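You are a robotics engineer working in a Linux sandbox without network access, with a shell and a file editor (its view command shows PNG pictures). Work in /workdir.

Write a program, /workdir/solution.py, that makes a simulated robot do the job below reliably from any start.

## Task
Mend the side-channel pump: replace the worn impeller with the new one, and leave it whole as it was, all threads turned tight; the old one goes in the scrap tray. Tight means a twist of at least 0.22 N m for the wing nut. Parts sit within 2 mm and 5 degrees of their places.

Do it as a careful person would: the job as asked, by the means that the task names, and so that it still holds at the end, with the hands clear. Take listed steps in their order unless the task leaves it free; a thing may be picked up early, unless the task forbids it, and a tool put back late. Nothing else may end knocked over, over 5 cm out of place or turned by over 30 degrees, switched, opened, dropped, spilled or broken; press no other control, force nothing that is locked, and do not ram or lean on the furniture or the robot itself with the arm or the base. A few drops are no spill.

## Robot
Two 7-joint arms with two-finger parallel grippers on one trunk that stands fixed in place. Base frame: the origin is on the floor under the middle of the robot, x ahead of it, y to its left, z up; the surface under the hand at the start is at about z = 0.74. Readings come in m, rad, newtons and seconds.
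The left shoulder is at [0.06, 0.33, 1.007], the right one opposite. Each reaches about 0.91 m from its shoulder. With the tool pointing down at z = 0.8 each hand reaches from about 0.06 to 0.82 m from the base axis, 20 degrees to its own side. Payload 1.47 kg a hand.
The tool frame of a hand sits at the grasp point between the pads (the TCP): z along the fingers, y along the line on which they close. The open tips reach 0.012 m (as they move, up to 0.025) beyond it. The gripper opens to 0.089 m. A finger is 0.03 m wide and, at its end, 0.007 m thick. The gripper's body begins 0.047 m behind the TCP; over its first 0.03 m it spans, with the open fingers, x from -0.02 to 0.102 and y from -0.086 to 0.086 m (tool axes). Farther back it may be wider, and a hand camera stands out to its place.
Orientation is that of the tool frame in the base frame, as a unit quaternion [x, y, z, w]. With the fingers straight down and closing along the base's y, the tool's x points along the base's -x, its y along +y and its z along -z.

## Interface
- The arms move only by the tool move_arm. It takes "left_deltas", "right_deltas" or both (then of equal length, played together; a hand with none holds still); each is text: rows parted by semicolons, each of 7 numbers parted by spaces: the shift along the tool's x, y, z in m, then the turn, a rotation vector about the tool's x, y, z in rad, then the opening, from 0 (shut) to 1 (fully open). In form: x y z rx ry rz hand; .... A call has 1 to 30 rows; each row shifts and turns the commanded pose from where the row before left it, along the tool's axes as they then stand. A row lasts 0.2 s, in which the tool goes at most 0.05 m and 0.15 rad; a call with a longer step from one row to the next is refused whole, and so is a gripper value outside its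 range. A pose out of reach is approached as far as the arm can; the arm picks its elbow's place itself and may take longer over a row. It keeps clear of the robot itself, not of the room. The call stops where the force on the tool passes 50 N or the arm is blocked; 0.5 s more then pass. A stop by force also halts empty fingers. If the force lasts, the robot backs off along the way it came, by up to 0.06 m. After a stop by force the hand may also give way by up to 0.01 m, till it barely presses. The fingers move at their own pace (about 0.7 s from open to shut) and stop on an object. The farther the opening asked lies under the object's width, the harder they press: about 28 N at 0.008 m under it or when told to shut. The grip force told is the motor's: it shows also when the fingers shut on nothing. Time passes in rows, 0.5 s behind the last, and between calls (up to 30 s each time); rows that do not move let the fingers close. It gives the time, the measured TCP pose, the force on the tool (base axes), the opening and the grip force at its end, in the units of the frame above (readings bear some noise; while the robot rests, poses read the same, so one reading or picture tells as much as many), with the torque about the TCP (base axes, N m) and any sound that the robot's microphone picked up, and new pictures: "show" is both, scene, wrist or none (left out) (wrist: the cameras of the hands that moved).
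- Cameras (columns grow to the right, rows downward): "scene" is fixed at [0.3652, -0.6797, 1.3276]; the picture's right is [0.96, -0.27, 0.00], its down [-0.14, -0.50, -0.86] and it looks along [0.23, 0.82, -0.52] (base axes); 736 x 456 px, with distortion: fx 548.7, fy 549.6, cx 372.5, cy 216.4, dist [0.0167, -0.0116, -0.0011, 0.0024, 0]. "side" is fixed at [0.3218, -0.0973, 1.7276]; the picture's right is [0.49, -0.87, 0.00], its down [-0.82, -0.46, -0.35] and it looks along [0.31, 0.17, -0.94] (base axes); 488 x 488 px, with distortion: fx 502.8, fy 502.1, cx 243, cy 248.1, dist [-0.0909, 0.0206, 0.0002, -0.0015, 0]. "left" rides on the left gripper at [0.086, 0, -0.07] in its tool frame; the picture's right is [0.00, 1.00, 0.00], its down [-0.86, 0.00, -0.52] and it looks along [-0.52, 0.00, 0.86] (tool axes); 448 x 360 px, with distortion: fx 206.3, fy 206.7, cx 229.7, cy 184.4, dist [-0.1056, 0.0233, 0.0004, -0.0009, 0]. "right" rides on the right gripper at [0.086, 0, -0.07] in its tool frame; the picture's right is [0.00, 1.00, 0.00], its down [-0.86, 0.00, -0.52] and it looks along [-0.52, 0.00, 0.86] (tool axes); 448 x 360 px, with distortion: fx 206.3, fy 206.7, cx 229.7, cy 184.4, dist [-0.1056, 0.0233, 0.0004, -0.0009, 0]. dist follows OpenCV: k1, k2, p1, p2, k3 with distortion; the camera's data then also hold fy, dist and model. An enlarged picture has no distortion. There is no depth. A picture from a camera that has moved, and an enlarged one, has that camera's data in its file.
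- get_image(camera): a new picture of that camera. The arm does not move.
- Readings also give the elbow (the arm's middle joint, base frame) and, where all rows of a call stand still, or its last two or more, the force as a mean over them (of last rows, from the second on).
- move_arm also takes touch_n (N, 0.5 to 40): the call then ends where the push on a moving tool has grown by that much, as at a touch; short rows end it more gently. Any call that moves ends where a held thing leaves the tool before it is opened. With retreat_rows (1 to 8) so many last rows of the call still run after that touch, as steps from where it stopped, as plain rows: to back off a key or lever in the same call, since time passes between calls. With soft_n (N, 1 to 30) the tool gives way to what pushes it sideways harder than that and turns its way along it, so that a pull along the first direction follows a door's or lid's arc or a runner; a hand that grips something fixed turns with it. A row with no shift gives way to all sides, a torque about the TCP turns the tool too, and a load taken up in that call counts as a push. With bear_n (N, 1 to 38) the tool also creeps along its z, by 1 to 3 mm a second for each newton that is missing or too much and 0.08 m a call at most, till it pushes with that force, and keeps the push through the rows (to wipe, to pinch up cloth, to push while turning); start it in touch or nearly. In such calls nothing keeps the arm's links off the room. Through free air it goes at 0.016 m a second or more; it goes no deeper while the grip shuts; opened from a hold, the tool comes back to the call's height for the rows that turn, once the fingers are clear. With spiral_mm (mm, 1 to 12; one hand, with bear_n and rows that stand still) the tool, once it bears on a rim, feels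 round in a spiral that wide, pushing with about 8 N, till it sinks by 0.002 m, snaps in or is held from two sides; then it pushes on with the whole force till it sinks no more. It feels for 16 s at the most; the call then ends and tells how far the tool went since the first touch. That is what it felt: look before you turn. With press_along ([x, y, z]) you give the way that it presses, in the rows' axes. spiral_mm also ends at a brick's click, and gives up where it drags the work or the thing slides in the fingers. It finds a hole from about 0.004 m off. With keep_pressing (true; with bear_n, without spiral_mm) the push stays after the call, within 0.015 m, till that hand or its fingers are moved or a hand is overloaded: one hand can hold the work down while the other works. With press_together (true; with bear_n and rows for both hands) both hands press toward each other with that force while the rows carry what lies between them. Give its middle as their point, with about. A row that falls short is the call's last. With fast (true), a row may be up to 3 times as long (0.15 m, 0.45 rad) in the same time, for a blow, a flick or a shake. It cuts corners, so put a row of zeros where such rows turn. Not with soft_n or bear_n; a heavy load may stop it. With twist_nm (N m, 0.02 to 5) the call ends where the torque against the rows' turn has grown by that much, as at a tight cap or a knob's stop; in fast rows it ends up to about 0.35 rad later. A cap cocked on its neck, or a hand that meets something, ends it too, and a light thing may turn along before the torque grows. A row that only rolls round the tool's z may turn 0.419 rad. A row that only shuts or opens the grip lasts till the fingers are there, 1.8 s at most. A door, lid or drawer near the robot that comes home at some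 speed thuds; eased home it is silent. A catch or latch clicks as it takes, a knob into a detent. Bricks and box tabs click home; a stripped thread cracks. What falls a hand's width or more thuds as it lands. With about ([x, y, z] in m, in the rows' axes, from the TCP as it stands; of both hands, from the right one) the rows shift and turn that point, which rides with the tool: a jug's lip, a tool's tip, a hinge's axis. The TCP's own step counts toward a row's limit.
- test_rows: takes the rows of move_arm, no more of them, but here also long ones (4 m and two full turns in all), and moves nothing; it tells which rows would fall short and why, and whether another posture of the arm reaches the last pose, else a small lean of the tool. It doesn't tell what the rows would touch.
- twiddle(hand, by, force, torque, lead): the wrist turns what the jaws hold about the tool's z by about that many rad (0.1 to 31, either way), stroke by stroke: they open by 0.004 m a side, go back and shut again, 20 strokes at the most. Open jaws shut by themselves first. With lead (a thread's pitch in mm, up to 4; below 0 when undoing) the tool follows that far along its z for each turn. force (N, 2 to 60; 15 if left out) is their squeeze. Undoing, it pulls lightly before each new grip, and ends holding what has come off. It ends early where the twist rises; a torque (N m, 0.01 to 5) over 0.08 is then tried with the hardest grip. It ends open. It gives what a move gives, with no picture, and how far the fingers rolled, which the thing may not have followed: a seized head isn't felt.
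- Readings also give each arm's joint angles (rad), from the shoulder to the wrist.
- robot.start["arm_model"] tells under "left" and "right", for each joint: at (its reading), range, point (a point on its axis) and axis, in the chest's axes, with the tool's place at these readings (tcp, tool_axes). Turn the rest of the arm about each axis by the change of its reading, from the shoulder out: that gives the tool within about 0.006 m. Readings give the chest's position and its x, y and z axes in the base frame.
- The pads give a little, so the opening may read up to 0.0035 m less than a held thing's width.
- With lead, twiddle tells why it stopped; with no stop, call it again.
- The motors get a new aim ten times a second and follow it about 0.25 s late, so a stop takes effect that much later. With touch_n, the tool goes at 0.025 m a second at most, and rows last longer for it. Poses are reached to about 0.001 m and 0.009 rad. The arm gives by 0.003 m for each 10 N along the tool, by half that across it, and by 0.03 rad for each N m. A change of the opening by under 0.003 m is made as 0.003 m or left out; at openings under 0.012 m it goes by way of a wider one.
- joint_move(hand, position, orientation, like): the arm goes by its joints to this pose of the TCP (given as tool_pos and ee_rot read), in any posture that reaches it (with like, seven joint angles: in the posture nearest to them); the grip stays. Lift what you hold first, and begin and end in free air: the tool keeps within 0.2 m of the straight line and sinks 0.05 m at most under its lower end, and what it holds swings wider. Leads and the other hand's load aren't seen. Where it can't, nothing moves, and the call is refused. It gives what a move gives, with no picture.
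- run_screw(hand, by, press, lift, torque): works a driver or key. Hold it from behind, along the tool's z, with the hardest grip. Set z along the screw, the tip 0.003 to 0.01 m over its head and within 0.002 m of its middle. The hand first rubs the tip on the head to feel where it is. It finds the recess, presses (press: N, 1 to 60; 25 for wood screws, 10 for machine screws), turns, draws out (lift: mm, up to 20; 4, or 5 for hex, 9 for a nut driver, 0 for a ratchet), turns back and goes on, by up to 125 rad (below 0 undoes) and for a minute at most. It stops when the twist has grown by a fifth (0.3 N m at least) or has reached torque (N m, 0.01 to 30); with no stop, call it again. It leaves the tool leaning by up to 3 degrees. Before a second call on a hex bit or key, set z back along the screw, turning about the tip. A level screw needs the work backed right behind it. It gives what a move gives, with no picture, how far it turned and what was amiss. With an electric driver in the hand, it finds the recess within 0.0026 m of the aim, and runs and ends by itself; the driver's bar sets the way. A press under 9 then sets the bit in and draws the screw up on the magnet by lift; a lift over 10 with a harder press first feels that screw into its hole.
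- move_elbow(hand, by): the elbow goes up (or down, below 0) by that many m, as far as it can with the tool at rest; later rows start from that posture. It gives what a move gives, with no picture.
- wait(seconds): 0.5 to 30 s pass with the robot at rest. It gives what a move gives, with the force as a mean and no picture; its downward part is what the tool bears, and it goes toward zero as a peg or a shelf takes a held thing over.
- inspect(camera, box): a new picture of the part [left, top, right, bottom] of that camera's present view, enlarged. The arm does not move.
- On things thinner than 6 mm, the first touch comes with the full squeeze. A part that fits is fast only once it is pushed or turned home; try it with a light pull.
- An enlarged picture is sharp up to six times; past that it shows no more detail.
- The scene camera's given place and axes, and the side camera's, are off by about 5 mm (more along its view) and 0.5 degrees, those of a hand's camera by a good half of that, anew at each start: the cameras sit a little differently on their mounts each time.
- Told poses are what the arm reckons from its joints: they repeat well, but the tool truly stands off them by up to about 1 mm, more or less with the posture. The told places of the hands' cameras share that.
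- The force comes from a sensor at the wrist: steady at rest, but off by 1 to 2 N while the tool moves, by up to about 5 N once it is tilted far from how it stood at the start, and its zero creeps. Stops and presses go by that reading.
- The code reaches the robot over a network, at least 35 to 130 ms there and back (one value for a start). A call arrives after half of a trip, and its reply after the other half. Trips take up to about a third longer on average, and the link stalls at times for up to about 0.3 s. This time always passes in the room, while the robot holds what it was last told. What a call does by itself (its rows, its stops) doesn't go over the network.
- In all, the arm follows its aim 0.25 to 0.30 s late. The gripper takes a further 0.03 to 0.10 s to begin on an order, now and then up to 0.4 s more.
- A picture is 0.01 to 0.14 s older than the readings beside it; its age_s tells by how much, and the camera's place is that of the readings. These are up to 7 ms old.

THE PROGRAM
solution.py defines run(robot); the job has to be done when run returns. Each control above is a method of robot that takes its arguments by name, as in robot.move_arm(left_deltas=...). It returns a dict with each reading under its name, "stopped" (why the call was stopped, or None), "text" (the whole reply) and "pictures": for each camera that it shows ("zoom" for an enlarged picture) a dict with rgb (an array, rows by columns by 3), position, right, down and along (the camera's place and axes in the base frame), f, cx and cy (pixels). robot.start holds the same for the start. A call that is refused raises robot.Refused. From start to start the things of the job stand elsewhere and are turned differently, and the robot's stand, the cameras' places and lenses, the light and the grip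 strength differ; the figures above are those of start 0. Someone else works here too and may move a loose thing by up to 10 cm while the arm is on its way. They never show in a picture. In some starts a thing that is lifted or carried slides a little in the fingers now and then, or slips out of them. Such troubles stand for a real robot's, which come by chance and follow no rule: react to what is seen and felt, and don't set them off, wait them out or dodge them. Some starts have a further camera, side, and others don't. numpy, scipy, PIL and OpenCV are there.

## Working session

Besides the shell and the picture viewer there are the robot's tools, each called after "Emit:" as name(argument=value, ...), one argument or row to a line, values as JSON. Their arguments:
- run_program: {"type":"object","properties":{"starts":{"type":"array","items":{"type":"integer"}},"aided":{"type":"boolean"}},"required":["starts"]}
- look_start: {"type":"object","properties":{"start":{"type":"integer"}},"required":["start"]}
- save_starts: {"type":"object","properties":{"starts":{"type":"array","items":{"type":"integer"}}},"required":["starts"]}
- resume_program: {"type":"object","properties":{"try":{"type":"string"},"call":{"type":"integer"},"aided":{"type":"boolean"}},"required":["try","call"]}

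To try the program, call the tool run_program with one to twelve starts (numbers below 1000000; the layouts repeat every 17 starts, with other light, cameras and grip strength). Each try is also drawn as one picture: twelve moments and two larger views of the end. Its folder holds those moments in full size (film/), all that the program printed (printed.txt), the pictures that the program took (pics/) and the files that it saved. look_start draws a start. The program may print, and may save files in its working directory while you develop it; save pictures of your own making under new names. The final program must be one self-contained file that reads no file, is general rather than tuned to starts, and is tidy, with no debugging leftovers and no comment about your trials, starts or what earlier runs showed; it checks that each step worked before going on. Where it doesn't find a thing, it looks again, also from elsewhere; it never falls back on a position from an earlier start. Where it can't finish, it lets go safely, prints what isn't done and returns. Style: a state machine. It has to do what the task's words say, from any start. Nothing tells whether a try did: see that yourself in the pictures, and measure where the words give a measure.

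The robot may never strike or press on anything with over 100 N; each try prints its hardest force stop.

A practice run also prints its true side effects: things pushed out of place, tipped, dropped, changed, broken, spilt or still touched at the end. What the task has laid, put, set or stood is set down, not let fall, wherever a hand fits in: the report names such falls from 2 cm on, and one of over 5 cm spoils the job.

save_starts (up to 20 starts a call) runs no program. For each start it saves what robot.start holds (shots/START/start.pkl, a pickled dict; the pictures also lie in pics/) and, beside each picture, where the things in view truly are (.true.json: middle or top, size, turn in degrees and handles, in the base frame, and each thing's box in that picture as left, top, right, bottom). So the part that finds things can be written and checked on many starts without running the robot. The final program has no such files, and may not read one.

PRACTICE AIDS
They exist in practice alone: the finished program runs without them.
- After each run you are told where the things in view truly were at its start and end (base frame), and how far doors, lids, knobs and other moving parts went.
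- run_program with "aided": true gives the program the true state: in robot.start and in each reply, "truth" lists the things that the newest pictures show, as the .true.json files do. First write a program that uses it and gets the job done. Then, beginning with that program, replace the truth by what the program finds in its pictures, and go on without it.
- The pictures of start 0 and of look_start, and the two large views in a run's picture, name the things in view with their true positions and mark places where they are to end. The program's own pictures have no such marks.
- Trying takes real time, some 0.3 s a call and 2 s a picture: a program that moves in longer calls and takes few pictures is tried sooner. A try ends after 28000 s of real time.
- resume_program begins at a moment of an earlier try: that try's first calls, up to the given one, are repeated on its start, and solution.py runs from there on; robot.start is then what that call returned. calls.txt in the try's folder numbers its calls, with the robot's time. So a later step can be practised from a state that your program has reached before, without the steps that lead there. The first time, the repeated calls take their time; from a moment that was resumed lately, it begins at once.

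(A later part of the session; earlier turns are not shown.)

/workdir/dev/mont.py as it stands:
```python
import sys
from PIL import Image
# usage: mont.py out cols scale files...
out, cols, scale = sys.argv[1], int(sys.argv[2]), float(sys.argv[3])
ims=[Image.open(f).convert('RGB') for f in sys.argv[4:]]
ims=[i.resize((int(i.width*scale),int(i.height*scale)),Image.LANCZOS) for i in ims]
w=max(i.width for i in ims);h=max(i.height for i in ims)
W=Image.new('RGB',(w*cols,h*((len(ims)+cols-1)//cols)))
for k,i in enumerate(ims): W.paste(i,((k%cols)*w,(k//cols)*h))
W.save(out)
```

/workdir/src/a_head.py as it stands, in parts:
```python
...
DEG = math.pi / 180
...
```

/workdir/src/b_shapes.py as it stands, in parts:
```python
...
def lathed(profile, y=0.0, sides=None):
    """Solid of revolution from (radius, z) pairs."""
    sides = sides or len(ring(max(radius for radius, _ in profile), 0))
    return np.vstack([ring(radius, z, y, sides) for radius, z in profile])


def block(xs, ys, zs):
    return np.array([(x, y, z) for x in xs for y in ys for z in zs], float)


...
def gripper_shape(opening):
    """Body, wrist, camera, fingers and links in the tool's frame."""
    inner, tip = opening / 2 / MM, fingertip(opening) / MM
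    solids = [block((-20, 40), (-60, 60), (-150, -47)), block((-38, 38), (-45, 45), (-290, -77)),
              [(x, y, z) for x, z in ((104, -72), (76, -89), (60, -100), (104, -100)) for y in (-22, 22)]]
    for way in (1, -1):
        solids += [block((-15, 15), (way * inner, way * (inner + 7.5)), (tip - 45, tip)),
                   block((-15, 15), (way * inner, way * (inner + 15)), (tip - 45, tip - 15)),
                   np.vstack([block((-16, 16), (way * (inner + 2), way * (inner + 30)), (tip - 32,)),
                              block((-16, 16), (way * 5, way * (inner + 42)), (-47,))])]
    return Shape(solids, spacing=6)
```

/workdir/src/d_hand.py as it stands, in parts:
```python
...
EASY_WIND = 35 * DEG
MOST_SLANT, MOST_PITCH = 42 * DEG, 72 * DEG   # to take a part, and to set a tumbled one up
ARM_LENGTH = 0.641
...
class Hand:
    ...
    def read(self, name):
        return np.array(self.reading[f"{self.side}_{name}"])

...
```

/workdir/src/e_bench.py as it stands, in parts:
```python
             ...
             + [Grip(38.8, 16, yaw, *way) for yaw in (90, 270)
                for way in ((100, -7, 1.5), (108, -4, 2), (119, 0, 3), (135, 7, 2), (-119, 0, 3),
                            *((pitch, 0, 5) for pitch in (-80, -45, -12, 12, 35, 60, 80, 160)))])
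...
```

Emit:
resume_program(
  try="016_start18",
  call=63,
  aided=true,
)

```text
start 18: the program ran to its end; ended at 209 s after 71 calls; force stops 0; side effects: none; picture: runs/018_start18/film.png
truly, at the start (base frame, m): new impeller middle [0.611, -0.13, 0.754], turned 169.0 degrees; port plate middle [0.67, 0.05, 0.793], turned -90.0 degrees; pump cover middle [0.67, 0.05, 0.808], turned -90.0 degrees; wing nut middle [0.67, 0.112, 0.818], turned -90.0 degrees; wing nut middle [0.67, -0.012, 0.818], turned -90.0 degrees; worn impeller middle [0.67, 0.05, 0.784], turned -90.0 degrees; scrap tray top [0.69, -0.3, 0.744], turned 90.0 degrees
truly, at the end (base frame, m): new impeller middle [0.611, -0.13, 0.754], turned 169.0 degrees; port plate middle [0.67, 0.05, 0.793], turned -90.0 degrees; pump cover middle [0.67, 0.05, 0.808], turned -90.0 degrees; wing nut middle [0.67, 0.112, 0.818], turned -90.0 degrees; wing nut middle [0.542, 0.153, 0.75], turned 160.0 degrees; worn impeller middle [0.67, 0.05, 0.784], turned -90.0 degrees; scrap tray top [0.69, -0.3, 0.744], turned 90.0 degrees; scrap tray middle [0.69, -0.3, 0.757], turned -90.0 degrees; leaflet middle [0.926, 0.163, 0.873], turned -108.0 degrees
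LAN [546.68 167.89 761.68]
    #116 188.2 l travel<run n4 p[546.9 184.5 877.3] u281.1 l10.5 F[-0.1  0.1 -0.4] Tz0.01 w38.7 e14 j[ 0.6  0.2 -0.4] 
    #117 191.6 l travel<run n14 p[546.9 184.6 877.6] u88.3 l10.4 F[-0.3  0.2 -0.3] Tz0.01 w38.7 e8 j[0.2 0.2 0. ] 
    #118 193.9 l travel<run n8 p[546.7 167.6 876.7] u87.4 l72.3 F[-0.3  0.3 -0.4] Tz0.07 w38.7 e106 j[-0.2  0.7  0.1] 
      * 119 move_elbow left [-0.19  0.69  0.1   1.68  0.97  1.62 -2.45]
      ! 119 move_elbow ['left hand out of reach, approached as far as the arm can: row 1']
    #120 196.4 l run<<module> n5 p[546.7 168.5 786.2] u87.9 l71.9 F[-0.3  0.4 -0.7] Tz0.09 w38.7 e116 j[-0.2  0.9  0.1] 
   view 33 #121 left shot<run j[-0.16  0.89  0.07  1.62  0.98  1.54 -2.56]
   SHOT leant 33 [([0.67, 0.112, 0.818], -90.0, 0), ([0.54, 0.151, 0.777], 159.0, 36)]
    #122 198.8 l run<<module> n11 p[546.5 167.8 766.7] u87.9 l71.7 F[-1.   0.4  0.3] Tz0.14 w38.7 e119 j[-0.2  0.9  0.1] STOP
   view 34 #123 left shot<run j[-0.16  0.93  0.08  1.6   0.97  1.52 -2.58]
   SHOT touch 34 [([0.67, 0.112, 0.818], -90.0, 0), ([0.54, 0.15, 0.758], 159.0, 36)]
     twist 1 0.130
[-0.77  0.21  0.04] [ 0.   -0.04  0.13]
    #125 201.1 l run<<module> n7 p[546.7 167.7 766.5] u88.1 l71.6 F[-0.7  0.3 -0.4] Tz0.13 w38.7 e119 j[-0.2  0.9  0.1] STOP
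   view 35 #126 left shot<run j[-0.16  0.93  0.08  1.61  0.97  1.51 -2.58]
   SHOT touch2 35 [([0.67, 0.112, 0.818], -90.0, 0), ([0.54, 0.15, 0.758], 159.0, 36)]
     twist 1 0.130
[-1.06  0.14  1.51] [ 0.23 -0.05  0.13]
    #129 203.3 l set_jaws<release n1 p[546.4 167.  766.5] u87.9 l71.9 F[-1.08 -0.19  1.93] Tz0.12 w58.9 e120 j[-0.2  0.9  0.1] 
   view 36 #130 left shot<run j[-0.16  0.93  0.08  1.6   0.97  1.52 -2.58]
   SHOT released 36 [([0.67, 0.112, 0.818], -90.0, 0), ([0.542, 0.153, 0.75], 160.0, 0)]
    #131 204.6 l travel<hover n3 p[546.2 168.3 876.5] u87.9 l72.0 F[-0.7  0.3 -0.4] Tz0.13 w58.9 e106 j[-0.2  0.7  0.1] 
    #132 207.1 l travel<hover n9 p[546.4 167.1 877.7] u87.9 l0.3 F[-0.3  0.1 -0.1] Tz0.01 w58.9 e3 j[ 0.4  0.2 -0. ] 
    #133 209.1 l travel<hover n7 p[542.5 156.6 876.8] u34.9 l0.3 F[-0.2  0.2 -0.2] Tz0.01 w88.8 e6 j[0.3 0.2 0.1] 
   view 37 #134 left close_views<sight j[ 0.27  0.25  0.09  2.   -0.03  0.9  -2.51]
     recog v37 wing nut [541.5 153.6 741.7] y-19.5 t0.6 = 0.78 (m 0.78)
   SIGHT wing nut True [542.4 153.8 740. ] y-19.7 t0.0 mid [542.4 153.8 750.4] low 740.0 [([0.67, 0.112, 0.818], -90.0, 0), ([0.542, 0.153, 0.75], 160.0, 0)]
UPRIGHT
END 134 209.1
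```

```bash
cd /workdir && grep -E "SHOT|GRIP|PLAN|STOP|trouble|^\[|!" runs/018_start18/printed.txt | cut -c1-200 | head -50; python dev/mont.py tmp/m.png 4 0.75 runs/018_start18/x_*.png
```

```text
   GRIP wing nut left w39 pitch 100 play 20 slant 19 wind 197 lean 0 gap 17.3
   SHOT gripped 20 [([0.67, 0.112, 0.818], -90.0, 0), ([0.501, -0.08, 0.747], 65.0, 117)]
   SHOT lifted 21 [([0.67, 0.112, 0.818], -90.0, 0), ([0.502, -0.08, 0.767], 65.0, 117)]
PLAN [547.51 169.94 761.68]
      ! 85 move_elbow ['left hand out of reach, approached as far as the arm can: row 1']
   SHOT leant 22 [([0.67, 0.112, 0.818], -90.0, 0), ([0.54, 0.15, 0.782], -19.0, 26)]
    #88 150.4 l run<<module> n12 p[547.6 169.5 767.1] u87.6 l72.0 F[-0.8  0.4  0.3] Tz0.13 w38.7 e125 j[-0.2  0.9  0.1] STOP
   SHOT touch 23 [([0.67, 0.112, 0.818], -90.0, 0), ([0.54, 0.15, 0.762], -19.0, 26)]
[-0.69  0.25  0.15] [ 0.03 -0.04  0.09]
    #91 152.8 l run<<module> n7 p[547.9 169.  766.6] u87.4 l71.6 F[-0.8  0.1  0. ] Tz0.11 w38.7 e125 j[-0.2  0.9  0.1] STOP
   SHOT touch2 24 [([0.67, 0.112, 0.818], -90.0, 0), ([0.54, 0.149, 0.762], -19.0, 26)]
[-0.71 -0.27  1.46] [ 0.15 -0.07  0.13]
   SHOT released 25 [([0.67, 0.112, 0.818], -90.0, 0), ([0.545, 0.178, 0.747], -6.0, 119)]
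   GRIP wing nut left w39 pitch 108 play 20 slant 11 wind 281 lean 0 gap 19.5
   SHOT gripped 31 [([0.67, 0.112, 0.818], -90.0, 0), ([0.546, 0.178, 0.747], -6.0, 118)]
   SHOT lifted 32 [([0.67, 0.112, 0.818], -90.0, 0), ([0.546, 0.178, 0.766], -6.0, 118)]
PLAN [546.68 167.89 761.68]
      ! 119 move_elbow ['left hand out of reach, approached as far as the arm can: row 1']
   SHOT leant 33 [([0.67, 0.112, 0.818], -90.0, 0), ([0.54, 0.151, 0.777], 159.0, 36)]
    #122 198.8 l run<<module> n11 p[546.5 167.8 766.7] u87.9 l71.7 F[-1.   0.4  0.3] Tz0.14 w38.7 e119 j[-0.2  0.9  0.1] STOP
   SHOT touch 34 [([0.67, 0.112, 0.818], -90.0, 0), ([0.54, 0.15, 0.758], 159.0, 36)]
[-0.77  0.21  0.04] [ 0.   -0.04  0.13]
    #125 201.1 l run<<module> n7 p[546.7 167.7 766.5] u88.1 l71.6 F[-0.7  0.3 -0.4] Tz0.13 w38.7 e119 j[-0.2  0.9  0.1] STOP
   SHOT touch2 35 [([0.67, 0.112, 0.818], -90.0, 0), ([0.54, 0.15, 0.758], 159.0, 36)]
[-1.06  0.14  1.51] [ 0.23 -0.05  0.13]
   SHOT released 36 [([0.67, 0.112, 0.818], -90.0, 0), ([0.542, 0.153, 0.75], 160.0, 0)]
```

View /workdir/tmp/m.png

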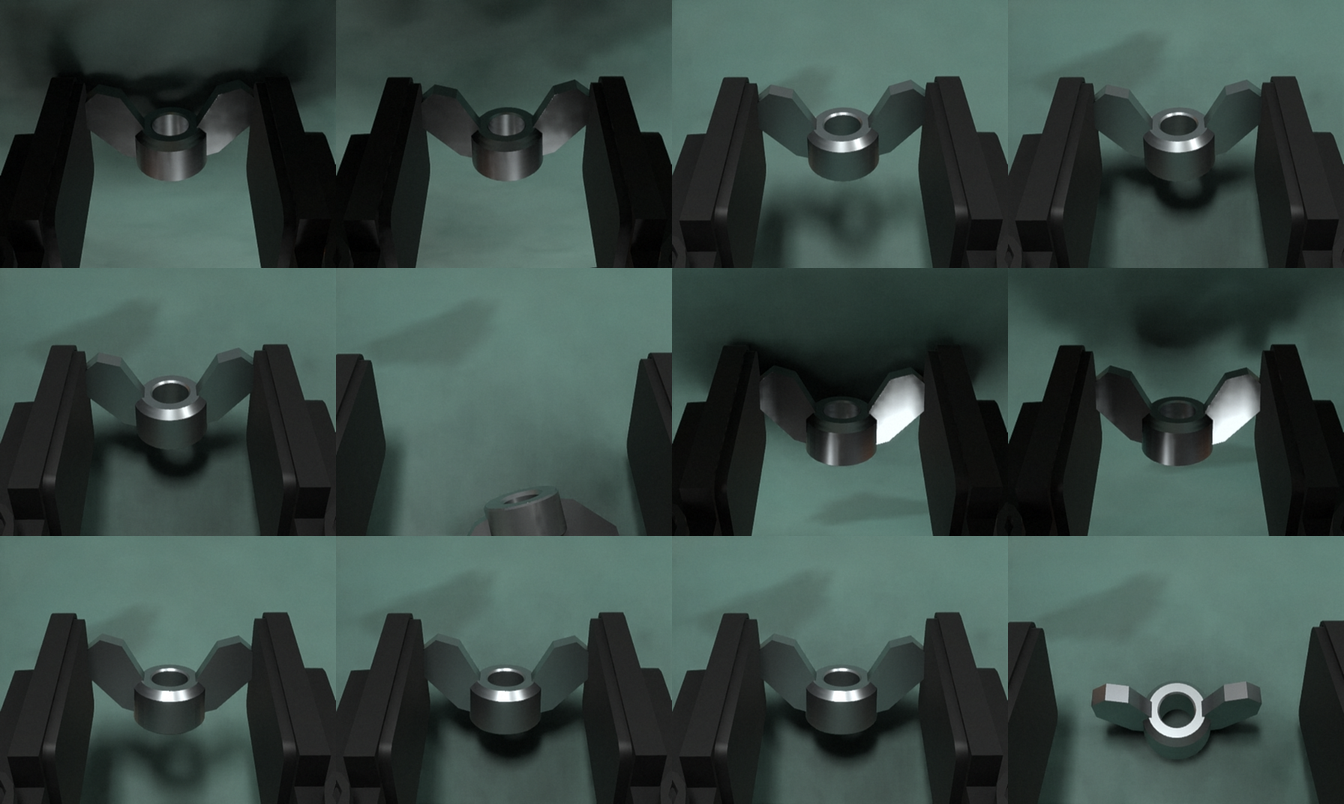

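```bash
cd /workdir && python - <<'E'
def sub(path, old, new, count=1):
    s=open(path).read(); assert s.count(old)>=1, (path, old); open(path,'w').write(s.replace(old,new,count))
sub('src/b_shapes.py','''    solids = [block((-20, 40), (-60, 60), (-150, -47)), block((-38, 38), (-45, 45), (-290, -77)),
''','''    solids = [block((-20, 40), (-60, 60), (-150, -47)), lathed([(40, -77), (65, -108), (65, -290)], sides=12),
''')
sub('src/d_hand.py','42 * DEG, 72 * DEG','42 * DEG, 68 * DEG')
sub('src/e_bench.py','((100, -7, 1.5), (108, -4, 2), (119, 0, 3), (135, 7, 2), (-119, 0, 3),','((107, -4, 2.3), (119, 0, 3.5), (135, 7, 2), (-119, 0, 3.5),')
E
cat > tmp/cfg.py <<'E'

DROP_P = {'wing nut': 0.4, 'cover': 0.4, 'port plate': 0.4, 'worn impeller': 0.35, 'new impeller': 0.5}
TRIES = 4
E
./build.sh tmp/cfg.py dev/tail.py
```

```text
1681 solution.py
```

Emit:
run_program(
  starts=[103,106,111,113,117,118],
  aided=true,
)

```text
start 103: the program ran to its end; ended at 1007 s after 515 calls; force stops 0; side effects: none; picture: runs/019_start103/film.png
truly, at the start (base frame, m): new impeller middle [0.611, -0.13, 0.754], turned 169.0 degrees; port plate middle [0.67, 0.05, 0.793], turned -90.0 degrees; pump cover middle [0.67, 0.05, 0.808], turned -90.0 degrees; wing nut middle [0.67, 0.112, 0.818], turned -90.0 degrees; wing nut middle [0.67, -0.012, 0.818], turned -90.0 degrees; worn impeller middle [0.67, 0.05, 0.784], turned -90.0 degrees; scrap tray top [0.69, -0.3, 0.744], turned 90.0 degrees; scrap tray middle [0.69, -0.3, 0.757], turned -90.0 degrees
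truly, at the end (base frame, m): new impeller middle [0.67, 0.05, 0.784], turned 151.0 degrees; port plate middle [0.67, 0.05, 0.793], turned -90.0 degrees; pump cover middle [0.67, 0.05, 0.808], turned -90.0 degrees; wing nut middle [0.524, 0.043, 0.75], turned -39.0 degrees; wing nut middle [0.67, -0.012, 0.819], turned 170.0 degrees; worn impeller middle [0.688, -0.302, 0.758], turned -136.0 degrees; scrap tray top [0.69, -0.3, 0.744], turned 90.0 degrees; scrap tray middle [0.69, -0.3, 0.757], turned -90.0 degrees
_jaws<release n1 p[527.4  48.5 775. ] u83.1 l12.3 F[-0.49  0.06 -0.9 ] Tz0.05 w58.9 e57 j[0.2 0.6 0.3] 
    #501 981.4 l travel<hover n3 p[526.4  47.9 876.8] u83.2 l12.3 F[-0.6 -0.1 -1.5] Tz0.05 w58.4 e45 j[0.1 0.4 0.4] 
    #502 983.6 l travel<hover n8 p[525.4  45.2 877.3] u34.8 l0.3 F[-0.5 -0.2 -0.2] Tz0.03 w88.8 e40 j[0.1 0.4 0.5] 
   view 78 #503 left close_views<sight j[ 0.14  0.38  0.46  1.86 -0.2   0.95 -2.4 ]
     recog v78 wing nut [523.5  46.  741.9] y141.9 t0.6 = 0.72 (m 0.72)
   SIGHT wing nut True [524.4  46.  740. ] y-38.3 t0.0 mid [524.4  46.  750.4] low 740.0 [([0.525, 0.045, 0.75], -38.0, 0), ([0.67, -0.012, 0.819], 170.0, 0)]
   GRIP wing nut left w39 pitch 12 play 20 slant 12 wind 83 lean 0 gap 18.5
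    #504 986.5 l travel<take n8 p[540.1  66.3 877.4] u80.6 l11.6 F[ 0.  -0.6 -0.7] Tz0.02 w58.9 e45 j[0.1 0.4 0.4] 
    #505 991.6 l take<bring n22 p[527.4  48.8 773.6] u82.8 l12.2 F[-0.5 -0.2 -0.8] Tz0.05 w58.9 e60 j[0.1 0.6 0.4] 
    #506 992.9 l set_jaws<take n1 p[526.9  48.7 774.1] u82.8 l12.1 F[-0.45 -0.13 -0.84] Tz0.03 w38.9 e60 j[0.1 0.6 0.4] 
    #507 994.3 l travel<set_down n4 p[526.7  48.8 877.2] u82.8 l12.0 F[-0.4  0.  -1.5] Tz0.04 w38.9 e47 j[0.1 0.4 0.4] 
    #508 995.2 l travel<set_down n1 p[528.   48.1 876.7] u82.3 l12.1 F[-0.4 -0.3 -1.1] Tz0.03 w38.9 e48 j[0.1 0.4 0.4] 
    #509 996.6 l set_down<park n4 p[526.8  47.8 816. ] u82.4 l12.1 F[-0.3  0.1 -0.9] Tz0.04 w38.9 e52 j[0.2 0.5 0.4] 
    #510 999.3 l set_down<park n10 p[527.1  47.9 773.9] u82.4 l12.1 F[-0.4 -0.1 -0.8] Tz0.04 w38.9 e58 j[0.2 0.6 0.3] STOP
    #511 1000.4 l set_jaws<release n1 p[527.   47.9 773.9] u82.3 l12.3 F[-0.37 -0.32 -0.94] Tz0.03 w58.4 e59 j[0.2 0.6 0.4] 
    #512 1001.6 l travel<hover n3 p[526.8  47.8 876.8] u82.3 l12.3 F[-0.4 -0.1 -0.9] Tz0.03 w58.4 e46 j[0.1 0.4 0.4] 
    #513 1003.8 l travel<hover n8 p[525.9  44.5 876.7] u35.1 l0.3 F[-0.1  0.  -0.7] Tz0.03 w88.3 e40 j[0.1 0.4 0.5] 
   view 79 #514 left close_views<sight j[ 0.13  0.39  0.47  1.85 -0.22  0.96 -2.38]
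     recog v79 wing nut [523.4  45.  741.8] y-38.5 t0.8 = 0.76 (m 0.76)
   SIGHT wing nut True [524.3  44.9 740. ] y-38.8 t0.0 mid [524.3  44.9 750.4] low 740.0 [([0.524, 0.043, 0.75], -39.0, 0), ([0.67, -0.012, 0.819], 170.0, 0)]
trouble: the wing nut can't be got squarely into the left hand
    #515 1006.9 l travel<rest n10 p[579.  480.1 970.1] u35.1 l0.2 F[ 0.2  0.1 -0.3] Tz0.03 w88.3 e6 j[-0.4  0.2  0.1] 
not done: screw the wing nuts on; tighten the wing nuts
END 515 1006.9 real 1288

start 106: the program ran to its end; ended at 177 s after 99 calls; force stops 0; side effects: none; picture: runs/019_start106/film.png
truly, at the start (base frame, m): new impeller middle [0.639, 0.12, 0.754], turned -59.0 degrees; port plate middle [0.72, 0.25, 0.793], turned -90.0 degrees; pump cover middle [0.72, 0.25, 0.808], turned -90.0 degrees; wing nut middle [0.72, 0.312, 0.818], turned -90.0 degrees; wing nut middle [0.72, 0.188, 0.818], turned -90.0 degrees; worn impeller middle [0.72, 0.25, 0.784], turned -90.0 degrees; scrap tray top [0.74, -0.1, 0.744], turned 90.0 degrees; scrap tray middle [0.74, -0.1, 0.757], turned -90.0 degrees
truly, at the end (base frame, m): new impeller middle [0.639, 0.12, 0.754], turned -59.0 degrees; port plate middle [0.72, 0.25, 0.793], turned -90.0 degrees; pump cover middle [0.72, 0.25, 0.808], turned -90.0 degrees; wing nut middle [0.72, 0.312, 0.818], turned -90.0 degrees; wing nut middle [0.609, 0.174, 0.747], turned -52.0 degrees; worn impeller middle [0.72, 0.25, 0.784], turned -90.0 degrees; scrap tray top [0.74, -0.1, 0.744], turned 90.0 degrees
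ay 20 slant 2 wind 54 lean 0 gap -3.5
    #86 154.7 l travel<take n4 p[608.4 173.9 876.2] u53.4 l0.4 F[ 0.  -0.1  0.7] Tz0.0 w58.9 e45 j[-0.1  0.5  0.5] 
    #87 155.4 l travel<take n1 p[608.6 175.7 877.8] u53.3 l2.4 F[-0.4  0.1  0.4] Tz0.0 w58.9 e50 j[-0.1  0.5  0.5] 
    #88 160.8 l take<put_aside n23 p[607.9 173.4 773.9] u54.0 l2.3 F[-0.5  0.3  2.8] Tz-0.02 w58.9 e60 j[-0.1  0.6  0.4] STOP
    #89 162.2 l take<put_aside n3 p[607.2 175.7 877.2] u53.7 l1.9 F[-0.1 -0.2  0.6] Tz-0.01 w58.9 e49 j[-0.1  0.5  0.5] 
trouble: the fingers met something on their way to the wing nut
== undo_nuts call 89 t=162.2 real 238
    #90 163.4 l travel<hover n3 p[610.4 175.8 875.7] u34.5 l0.2 F[0.1 0.1 0.6] Tz0.0 w88.8 e53 j[-0.2  0.5  0.5] 
   view 24 #91 left close_views<sight j[-0.17  0.48  0.53  1.73 -0.28  1.   -2.35]
     recog v24 wing nut [616.5 180.6 751.2] y117.5 t116.1 = 0.71 (m 0.71)
    #92 165.2 l travel<hover n4 p[610.  175.8 876.2] u125.6 l0.3 F[-0.3  0.3  0.6] Tz-0.01 w88.8 e25 j[0.  0.4 0.3] 
    #93 165.9 l travel<hover n1 p[609.7 175.3 877.1] u124.9 l0.3 F[ 0.  -0.4  0.7] Tz0.0 w88.8 e25 j[0.  0.4 0.3] 
   view 25 #94 left close_views<sight j[ 0.05  0.43  0.26  1.75 -0.14  0.98 -0.87]
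     match v24 NUT_SHAPE [616.4 180.7 751.5] y129.1 t116.2 = 0.65
     match v25 NUT_SHAPE [616.4 180.7 751.5] y129.1 t116.2 = 0.63
   SIGHT wing nut True [616.4 180.7 751.7] y129.1 t116.2 mid [609.  174.9 747.1] low 740.0 [([0.72, 0.312, 0.818], -90.0, 0), ([0.609, 0.174, 0.747], -52.0, 119)]
   GRIP wing nut left w39 pitch -119 play 20 slant 3 wind 235 lean 0 gap -3.4
    #95 167.8 l travel<take n5 p[609.3 174.9 876.9] u234.1 l0.1 F[0.3 0.  0.8] Tz0.0 w58.9 e2 j[ 0.3  0.4 -0. ] 
    #96 168.7 l travel<take n1 p[610.1 175.2 877.3] u234.3 l2.5 F[0.1 0.  0.7] Tz0.0 w58.9 e0 j[ 0.3  0.4 -0. ] 
    #97 174.0 l take<put_aside n23 p[606.7 173.2 774.5] u234.5 l2.8 F[-0.4  0.3  2.6] Tz-0.01 w58.9 e0 j[ 0.3  0.6 -0. ] STOP
    #98 175.2 l take<put_aside n3 p[609.6 175.1 876.4] u234.3 l2.9 F[-0.2  0.1 -0.1] Tz0.0 w58.9 e1 j[ 0.3  0.4 -0. ] 
trouble: the fingers met something on their way to the wing nut
    #99 177.4 l travel<rest n8 p[580.7 479.5 968.6] u234.0 l0.4 F[ 0.4 -0.5  0.9] Tz-0.02 w58.9 e16 j[-0.   0.3 -0.3] 
not done: take the wing nuts off; take the cover off; take the port plate off; put the worn impeller in the scrap tray; put the new impeller on the shaft; put the port plate back; put the cover back; screw the wing nuts on; tighten the wing nuts
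END 99 177.4 real 253

start 111: the program ran to its end; ended at 948 s after 341 calls; force stops 0; side effects: none; picture: runs/019_start111/film.png
truly, at the start (base frame, m): new impeller middle [0.691, -0.038, 0.754], turned 90.0 degrees; port plate middle [0.62, 0.1, 0.793], turned -90.0 degrees; pump cover middle [0.62, 0.1, 0.808], turned -90.0 degrees; wing nut middle [0.62, 0.162, 0.818], turned -90.0 degrees; wing nut middle [0.62, 0.038, 0.818], turned -90.0 degrees; worn impeller middle [0.62, 0.1, 0.784], turned -90.0 degrees; scrap tray top [0.64, -0.25, 0.744], turned 90.0 degrees; scrap tray middle [0.64, -0.25, 0.757], turned -90.0 degrees
truly, at the end (base frame, m): new impeller middle [0.62, 0.1, 0.784], turned 89.0 degrees; port plate middle [0.62, 0.101, 0.793], turned -90.0 degrees; pump cover middle [0.621, 0.1, 0.808], turned -90.0 degrees; wing nut middle [0.504, 0.041, 0.75], turned -118.0 degrees; wing nut middle [0.518, 0.043, 0.749], turned -142.0 degrees; worn impeller middle [0.641, -0.249, 0.758], turned -76.0 degrees; scrap tray top [0.64, -0.25, 0.744], turned 90.0 degrees; scrap tray middle [0.64, -0.25, 0.757], turned -90.0 degrees; carton of drain cocks middle [0.975, -0.52, 0.77], turned -95.0 degrees
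0.043, 0.749], -142.0, 87)]
   GRIP wing nut left w39 pitch -80 play 10 slant 22 wind 161 lean 0 gap -11.0
    #327 917.5 l travel<take n8 p[517.8  43.2 876.9] u155.7 l0.4 F[ 0.1 -0.4 -0.1] Tz0.01 w48.9 e21 j[0.3 0.3 0.3] 
    #328 919.1 l travel<take n4 p[544.5  89.9 877.7] u156.2 l22.7 F[-0.1 -0.4 -0.2] Tz0.0 w48.9 e52 j[0.  0.4 0.3] 
    #329 924.3 l take<bring n24 p[521.6  58.3 782.6] u160.0 l22.5 F[-0.5 -0.4  0.4] Tz0.01 w48.9 e65 j[0.1 0.6 0.3] STOP
    #330 925.5 l take<bring n3 p[545.3  90.2 877.7] u155.5 l22.1 F[-0.1 -0.5 -0.1] Tz-0.01 w48.9 e52 j[0.1 0.4 0.3] 
trouble: the fingers met something on their way to the wing nut
== run_nuts_on call 330 t=925.5 real 1433
    #331 927.5 l travel<hover n6 p[544.8  89.8 877.5] u34.8 l21.9 F[-0.1 -0.3  0. ] Tz0.0 w88.8 e89 j[-0.2  0.5  0.7] 
    #332 929.1 l travel<hover n4 p[519.   42.4 877.4] u35.2 l0.5 F[-0.2 -0.3 -0.1] Tz0.0 w88.8 e52 j[0.  0.4 0.6] 
   view 85 #333 left close_views<sight j[ 0.02  0.39  0.6   1.87 -0.26  0.95 -2.35]
     recog v85 wing nut [523.   34.4 750.8] y117.9 t86.4 = 0.74 (m 0.74)
    #334 933.0 l travel<hover n13 p[518.2  43.1 877.1] u325.5 l0.5 F[ 0.3 -0.1  0. ] Tz0.0 w88.8 e9 j[ 0.7  0.3 -0.1] 
    #335 933.8 l travel<hover n1 p[517.9  42.8 877.2] u324.7 l0.4 F[ 0.1 -0.2  0.1] Tz0.01 w88.8 e10 j[ 0.7  0.3 -0.1] 
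   view 86 #336 left close_views<sight j[ 0.67  0.33 -0.12  1.88  0.04  0.93  2.5 ]
     match v85 NUT_SHAPE [523.8  34.6 748.9] y118.1 t86.5 = 0.71
     match v86 NUT_SHAPE [523.8  34.6 748.9] y118.1 t86.5 = 0.70
   SIGHT wing nut True [523.8  34.6 748.4] y118.1 t86.5 mid [517.6  42.9 749. ] low 740.0 [([0.504, 0.041, 0.75], -118.0, 0), ([0.518, 0.043, 0.749], -142.0, 87)]
   GRIP wing nut left w39 pitch -80 play 10 slant 23 wind 161 lean 0 gap -11.2
    #337 936.6 l travel<take n8 p[517.6  42.7 876.6] u155.3 l0.3 F[ 0.4 -0.2 -0.3] Tz0.0 w48.9 e23 j[0.3 0.3 0.3] 
    #338 938.2 l travel<take n4 p[545.1  90.2 878. ] u156.0 l22.6 F[ 0.   0.2 -0.3] Tz0.01 w48.9 e53 j[0.  0.4 0.3] 
    #339 943.5 l take<bring n25 p[521.5  57.7 782.5] u160.3 l22.5 F[-1.5  0.1  1. ] Tz0.09 w48.9 e68 j[0.1 0.6 0.3] STOP
    #340 945.0 l take<bring n3 p[546.7  91.  877.3] u155.5 l22.9 F[ 0.  -0.5  0.1] Tz-0.01 w48.9 e55 j[0.  0.4 0.3] 
trouble: the fingers met something on their way to the wing nut
    #341 947.5 l travel<rest n9 p[581.9 480.3 969.7] u155.1 l0.1 F[ 0.  -0.3 -0.6] Tz0.0 w48.9 e2 j[-0.2  0.2 -0. ] 
not done: screw the wing nuts on; tighten the wing nuts
END 341 947.5 real 1456

start 113: the program ran to its end; ended at 1244 s after 425 calls; force stops 0; side effects: none; picture: runs/019_start113/film.png
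truly, at the start (base frame, m): new impeller middle [0.619, 0.237, 0.754], turned -33.0 degrees; port plate middle [0.67, 0.1, 0.793], turned -90.0 degrees; pump cover middle [0.67, 0.1, 0.808], turned -90.0 degrees; wing nut middle [0.67, 0.162, 0.818], turned -90.0 degrees; wing nut middle [0.67, 0.038, 0.818], turned -90.0 degrees; worn impeller middle [0.67, 0.1, 0.784], turned -90.0 degrees; scrap tray top [0.69, -0.25, 0.744], turned 90.0 degrees; scrap tray middle [0.69, -0.25, 0.757], turned -90.0 degrees
truly, at the end (base frame, m): new impeller middle [0.619, 0.237, 0.754], turned -33.0 degrees; port plate middle [0.45, 0.24, 0.749], turned -114.0 degrees; pump cover middle [0.42, 0.06, 0.759], turned -106.0 degrees; wing nut middle [0.541, 0.015, 0.75], turned -113.0 degrees; wing nut middle [0.5, 0.112, 0.75], turned -82.0 degrees; worn impeller middle [0.51, -0.06, 0.754], turned -87.0 degrees; scrap tray top [0.69, -0.25, 0.744], turned 90.0 degrees; scrap tray middle [0.69, -0.25, 0.757], turned -90.0 degrees
   ! 410 move_elbow ['left hand out of reach, approached as far as the arm can: row 1']
   view 150 #411 left overlook<search j[ 0.65 -0.29 -0.58  2.28 -0.17  1.1   2.67]
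   view 151 #412 left spots<search j[ 0.65 -0.29 -0.58  2.28 -0.17  1.1   2.67]
     recog v151 worn impeller [619.8  96.6 740. ] y45.4 t0.0 = 0.00 (m 0.14)
   view 152 #413 left spots<search j[ 0.65 -0.29 -0.58  2.28 -0.17  1.1   2.67]
     recog v152 worn impeller [794.7 211.9 767.9] y115.6 t33.5 = 0.53 (m 0.53)
    #414 1225.2 l travel<hover n9 p[800.9 207.1 877.5] u324.9 l10.7 F[ 0.5 -1.3 -0.4] Tz0.01 w88.7 e24 j[ 0.3  1.1 -0.4] 
   view 153 #415 left close_views<sight j[ 0.33  1.07 -0.41  0.75  0.38  1.18  2.4 ]
     recog v153 worn impeller [788.2 189.4 781.3] y130.0 t62.3 = 0.31 (m 0.31)
   SIGHT worn impeller False [([0.51, -0.06, 0.754], -87.0, 0)]
    #416 1232.3 l travel<hover n6 p[620.  320.3 968.3] u325.4 l0.3 F[ 0.3 -0.6 -0.5] Tz-0.02 w88.7 e42 j[ 0.5  0.3 -0.6] 
   view 154 #417 left overlook<search j[ 0.51  0.35 -0.58  1.65  0.21  1.2   2.4 ]
   view 155 #418 left spots<search j[ 0.51  0.35 -0.58  1.65  0.21  1.2   2.4 ]
     recog v155 worn impeller [511.1 -60.7 740. ] y3.2 t0.0 = 0.70 (m 0.70)
    #419 1234.1 l travel<rest n4 p[580.9 479.6 970.6] u324.9 l0.2 F[ 0.3 -0.8 -0.5] Tz-0.01 w88.7 e44 j[ 0.3  0.3 -0.7] 
    #420 1238.0 r travel<hover n17 p[512.4 -62.4 874.9] u35.0 l0.5 F[ 0.2  0.5 -0.1] Tz-0.02 w88.7 e44 j[ 1.1  0.3 -0.6] 
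   view 156 #421 right close_views<sight j[ 1.06  0.33 -0.56  1.95  0.21  0.92 -2.67]
     recog v156 worn impeller [515.1 -60.4 733.3] y3.1 t0.0 = 0.63 (m 0.63)
    #422 1239.9 r travel<hover n4 p[512.1 -61.3 874.7] u125.2 l0.3 F[ 0.7  0.8 -0.3] Tz-0.03 w88.7 e77 j[ 1.3  0.4 -0.9] 
    #423 1240.7 r travel<hover n1 p[510.9 -60.3 877.1] u125.1 l0.3 F[ 0.3  1.  -0.3] Tz-0.03 w88.7 e76 j[ 1.3  0.4 -0.9] 
   view 157 #424 right close_views<sight j[ 1.31  0.41 -0.85  1.94  0.37  0.96 -1.22]
     match v156 IMPELLER_SHAPE [514.7 -60.3 734.3] y3.1 t0.1 = 0.63
     match v157 IMPELLER_SHAPE [514.7 -60.3 734.3] y3.1 t0.1 = 0.09
   SIGHT worn impeller False [([0.51, -0.06, 0.754], -87.0, 0)]
trouble: the worn impeller wasn't found
    #425 1243.5 r travel<rest n10 p[ 581.1 -480.1  968.1] u124.9 l0.5 F[ 0.8  1.3 -0.3] Tz-0.02 w88.7 e91 j[ 0.6  0.5 -1.1] 
not done: put the worn impeller in the scrap tray; put the new impeller on the shaft; put the port plate back; put the cover back; screw the wing nuts on; tighten the wing nuts
END 425 1243.5 real 1965

start 117: the program ran to its end; ended at 889 s after 383 calls; force stops 0; side effects: none; picture: runs/019_start117/film.png
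truly, at the start (base frame, m): new impeller middle [0.71, -0.015, 0.754], turned -85.0 degrees; port plate middle [0.62, 0.15, 0.793], turned -90.0 degrees; pump cover middle [0.62, 0.15, 0.808], turned -90.0 degrees; wing nut middle [0.62, 0.212, 0.818], turned -90.0 degrees; wing nut middle [0.62, 0.088, 0.818], turned -90.0 degrees; worn impeller middle [0.62, 0.15, 0.784], turned -90.0 degrees; scrap tray top [0.64, -0.2, 0.744], turned 90.0 degrees
truly, at the end (base frame, m): new impeller middle [0.62, 0.15, 0.784], turned -29.0 degrees; port plate middle [0.62, 0.15, 0.793], turned -90.0 degrees; pump cover middle [0.621, 0.15, 0.808], turned -90.0 degrees; wing nut middle [0.494, 0.244, 0.75], turned -12.0 degrees; wing nut middle [0.557, 0.106, 0.754], turned -45.0 degrees; worn impeller middle [0.64, -0.198, 0.758], turned -143.0 degrees; scrap tray top [0.64, -0.2, 0.744], turned 90.0 degrees; scrap tray middle [0.64, -0.2, 0.757], turned -90.0 degrees; carton of drain cocks middle [0.975, -0.47, 0.77], turned -95.0 degrees
0.1 0.4 0.4] 
   view 93 #371 left close_views<sight j[ 0.1   0.36  0.36  1.86 -0.15  0.94 -0.86]
     match v92 NUT_SHAPE [558.4 111.6 763.5] y121.9 t142.8 = 0.62
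     match v93 NUT_SHAPE [558.4 111.6 763.5] y121.9 t142.8 = 0.46
   SIGHT wing nut True [558.4 111.6 762.7] y121.9 t142.8 mid [556.3 105.6 754.4] low 740.0 [([0.494, 0.244, 0.75], -12.0, 0), ([0.557, 0.106, 0.754], -45.0, 142)]
   GRIP wing nut left w39 pitch 135 play 20 slant 22 wind 71 lean 0 gap 4.6
    #372 865.1 l travel<take n10 p[498.6 108.7 876.3] u72.5 l22.6 F[ 0.2  0.4 -0.1] Tz-0.02 w58.4 e2 j[0.  0.  0.4] 
    #373 870.6 l take<bring n24 p[539.7  99.6 773.9] u71.4 l22.3 F[-0.2  0.5  0.9] Tz0.0 w58.4 e28 j[0.2 0.4 0.2] STOP
    #374 872.0 l take<bring n3 p[498.5 108.6 876.9] u72.6 l22.5 F[ 0.   0.2 -0.1] Tz-0.01 w58.4 e2 j[0.  0.  0.5] 
trouble: the fingers met something on their way to the wing nut
== run_nuts_on call 374 t=872.0 real 1343
    #375 874.0 l travel<hover n7 p[556.7 106.2 877.4] u34.9 l0.4 F[0.2 0.1 0.2] Tz0.0 w88.4 e45 j[-0.   0.4  0.5] 
   view 94 #376 left close_views<sight j[-0.04  0.38  0.52  1.87 -0.22  0.94 -2.38]
     recog v94 wing nut [558.2 111.3 764.9] y123.1 t143.2 = 0.69 (m 0.69)
    #377 875.8 l travel<hover n4 p[556.5 106.4 876.3] u124.8 l0.3 F[ 0.1  0.3 -0.1] Tz-0.01 w88.4 e24 j[0.2 0.4 0.3] 
    #378 876.6 l travel<hover n1 p[556.8 105.  877.6] u125.1 l0.4 F[ 0.2  0.1 -0.1] Tz0.0 w88.4 e24 j[0.2 0.4 0.3] 
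   view 95 #379 left close_views<sight j[ 0.17  0.35  0.28  1.86 -0.11  0.94 -0.88]
     match v94 NUT_SHAPE [558.4 110.7 763.6] y122.8 t144.5 = 0.46
     match v95 NUT_SHAPE [558.4 110.7 763.6] y122.8 t144.5 = 0.56
   SIGHT wing nut True [558.4 110.7 762.7] y122.8 t144.5 mid [556.3 105.1 754.3] low 740.0 [([0.494, 0.244, 0.75], -12.0, 0), ([0.557, 0.106, 0.754], -45.0, 142)]
   GRIP wing nut left w39 pitch 135 play 20 slant 22 wind 71 lean 0 gap 4.2
    #380 879.4 l travel<take n10 p[497.9 104.4 877. ] u73.1 l22.5 F[ 0.4  0.2 -0.1] Tz-0.01 w58.4 e2 j[0.1 0.  0.4] 
    #381 885.0 l take<bring n24 p[540.3  98.7 773.4] u71.2 l22.2 F[-0.2  0.8  1.3] Tz-0.02 w58.4 e24 j[0.3 0.4 0.1] STOP
    #382 886.2 l take<bring n3 p[497.5 105.8 876.1] u72.6 l22.2 F[-0.1  0.2 -0.4] Tz0.0 w58.4 e3 j[0.1 0.  0.4] 
trouble: the fingers met something on their way to the wing nut
    #383 888.6 l travel<rest n9 p[580.4 479.6 969.9] u72.8 l0.5 F[ 0.3 -0.1  0.4] Tz0.01 w58.4 e0 j[-0.3  0.2 -0. ] 
not done: screw the wing nuts on; tighten the wing nuts
END 383 888.6 real 1363

start 118: the program ran to its end; ended at 328 s after 144 calls; force stops 0; side effects: none; picture: runs/019_start118/film.png
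truly, at the start (base frame, m): new impeller middle [0.478, 0.011, 0.754], turned 66.0 degrees; port plate middle [0.62, 0.05, 0.793], turned -90.0 degrees; pump cover middle [0.62, 0.05, 0.808], turned -90.0 degrees; wing nut middle [0.62, 0.112, 0.818], turned -90.0 degrees; wing nut middle [0.62, -0.012, 0.818], turned -90.0 degrees; worn impeller middle [0.62, 0.05, 0.784], turned -90.0 degrees; scrap tray top [0.635, -0.16, 0.744], turned 0.0 degrees
truly, at the end (base frame, m): new impeller middle [0.478, 0.011, 0.754], turned 66.0 degrees; port plate middle [0.62, 0.05, 0.793], turned -90.0 degrees; pump cover middle [0.62, 0.05, 0.808], turned -90.0 degrees; wing nut middle [0.62, 0.112, 0.825], turned -67.0 degrees; wing nut middle [0.495, 0.12, 0.75], turned -91.0 degrees; worn impeller middle [0.62, 0.05, 0.784], turned -90.0 degrees; scrap tray top [0.635, -0.16, 0.744], turned 0.0 degrees; scrap tray middle [0.635, -0.16, 0.757], turned 180.0 degrees
[ 0.4  0.5 -0. ] 
   view 28 #129 left see_on_stud<take_nut_off j[ 0.4   0.52 -0.04  1.6   0.03  1.02 -2.54]
     match v28 NUT_SHAPE [620.1 112.9 814.8] y-50.5 t0.1 = 0.83
    #130 306.4 l reach_for<stroke n7 p[619.9 112.7 877.1] u150.8 l0.1 F[-0.1  0.2  0. ] Tz0.01 w46.3 e43 j[ 0.7  0.6 -0.4] 
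    #131 307.6 l reach_for<stroke n3 p[620.5 113.9 841.6] u150.6 l0.3 F[-0.4  0.2  0. ] Tz0.01 w46.3 e45 j[ 0.7  0.6 -0.4] 
    #132 310.0 l stroke<take_nut_off n10 p[606.8 113.1 839.3] u217.8 l1.4 F[-16.4   6.3   2.7] Tz-0.14 w26.5 e72 j[ 0.9  0.6 -0.6] STOP
trouble: the fingers didn't close on the wing nut
    #133 311.4 l set_jaws<empty_hands n1 p[606.7 113.2 839.4] u217.8 l1.2 F[-0.53  0.42  0.29] Tz0.01 w46.8 e72 j[ 0.9  0.6 -0.6] 
== undo_nuts call 133 t=311.4 real 475
    #134 312.2 l travel<hover n1 p[613.  110.7 879.2] u218.0 l0.5 F[-0.2  0.3 -0.3] Tz0.01 w46.8 e68 j[ 0.9  0.6 -0.6] 
    #135 313.8 l travel<hover n5 p[613.2 110.1 879.9] u325.1 l0.2 F[-0.3  0.8  0.2] Tz0.0 w88.9 e113 j[ 1.1  0.7 -1. ] 
    #136 314.6 l travel<hover n1 p[620.3 112.8 876.6] u324.9 l0.2 F[-0.3  0.1  0.3] Tz0.01 w88.9 e112 j[ 1.1  0.8 -1. ] 
      * 137 move_elbow left [ 0.43  0.52 -0.07  1.59  0.04  1.03  2.51]
      ! 137 move_elbow ['left hand out of reach, approached as far as the arm can: row 1']
   view 29 #138 left see_on_stud<take_nut_off j[ 0.43  0.52 -0.07  1.59  0.04  1.03  2.51]
     match v29 NUT_SHAPE [620.3 112.7 814.2] y-46.7 t0.0 = 0.81
    #139 319.3 l reach_for<stroke n9 p[619.7 112.2 876.7] u154.5 l0.3 F[-0.4 -0.6  0.2] Tz0.0 w47.3 e44 j[0.  0.6 0.4] 
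    #140 320.5 l reach_for<stroke n3 p[620.7 113.1 841.7] u154.5 l0.3 F[-0.3  0.3  0.2] Tz0.01 w47.3 e45 j[0.1 0.6 0.4] 
    #141 322.9 l stroke<take_nut_off n10 p[603.8 105.5 838.5] u224.8 l1.5 F[-12.7  -2.8   1. ] Tz0.06 w15.6 e23 j[0.2 0.6 0.2] STOP
trouble: a wing nut doesn't turn freely
    #142 324.6 l set_jaws<empty_hands n1 p[604.2 105.6 838. ] u224.8 l1.6 F[-2.64 -0.75  0.34] Tz0.01 w46.3 e23 j[0.2 0.6 0.2] 
    #143 325.5 l travel<rest n1 p[610.2 109.7 879.3] u224.3 l1.1 F[-0.5  0.5  0.1] Tz0.01 w46.3 e21 j[0.2 0.5 0.2] 
    #144 328.0 l travel<rest n9 p[578.9 479.2 971.3] u224.7 l0.3 F[-0.5  0.3  0.1] Tz0.01 w46.3 e6 j[-0.2  0.2 -0.1] 
not done: take the wing nuts off; take the cover off; take the port plate off; put the worn impeller in the scrap tray; put the new impeller on the shaft; put the port plate back; put the cover back; screw the wing nuts on; tighten the wing nuts
END 144 328.0 real 490
```

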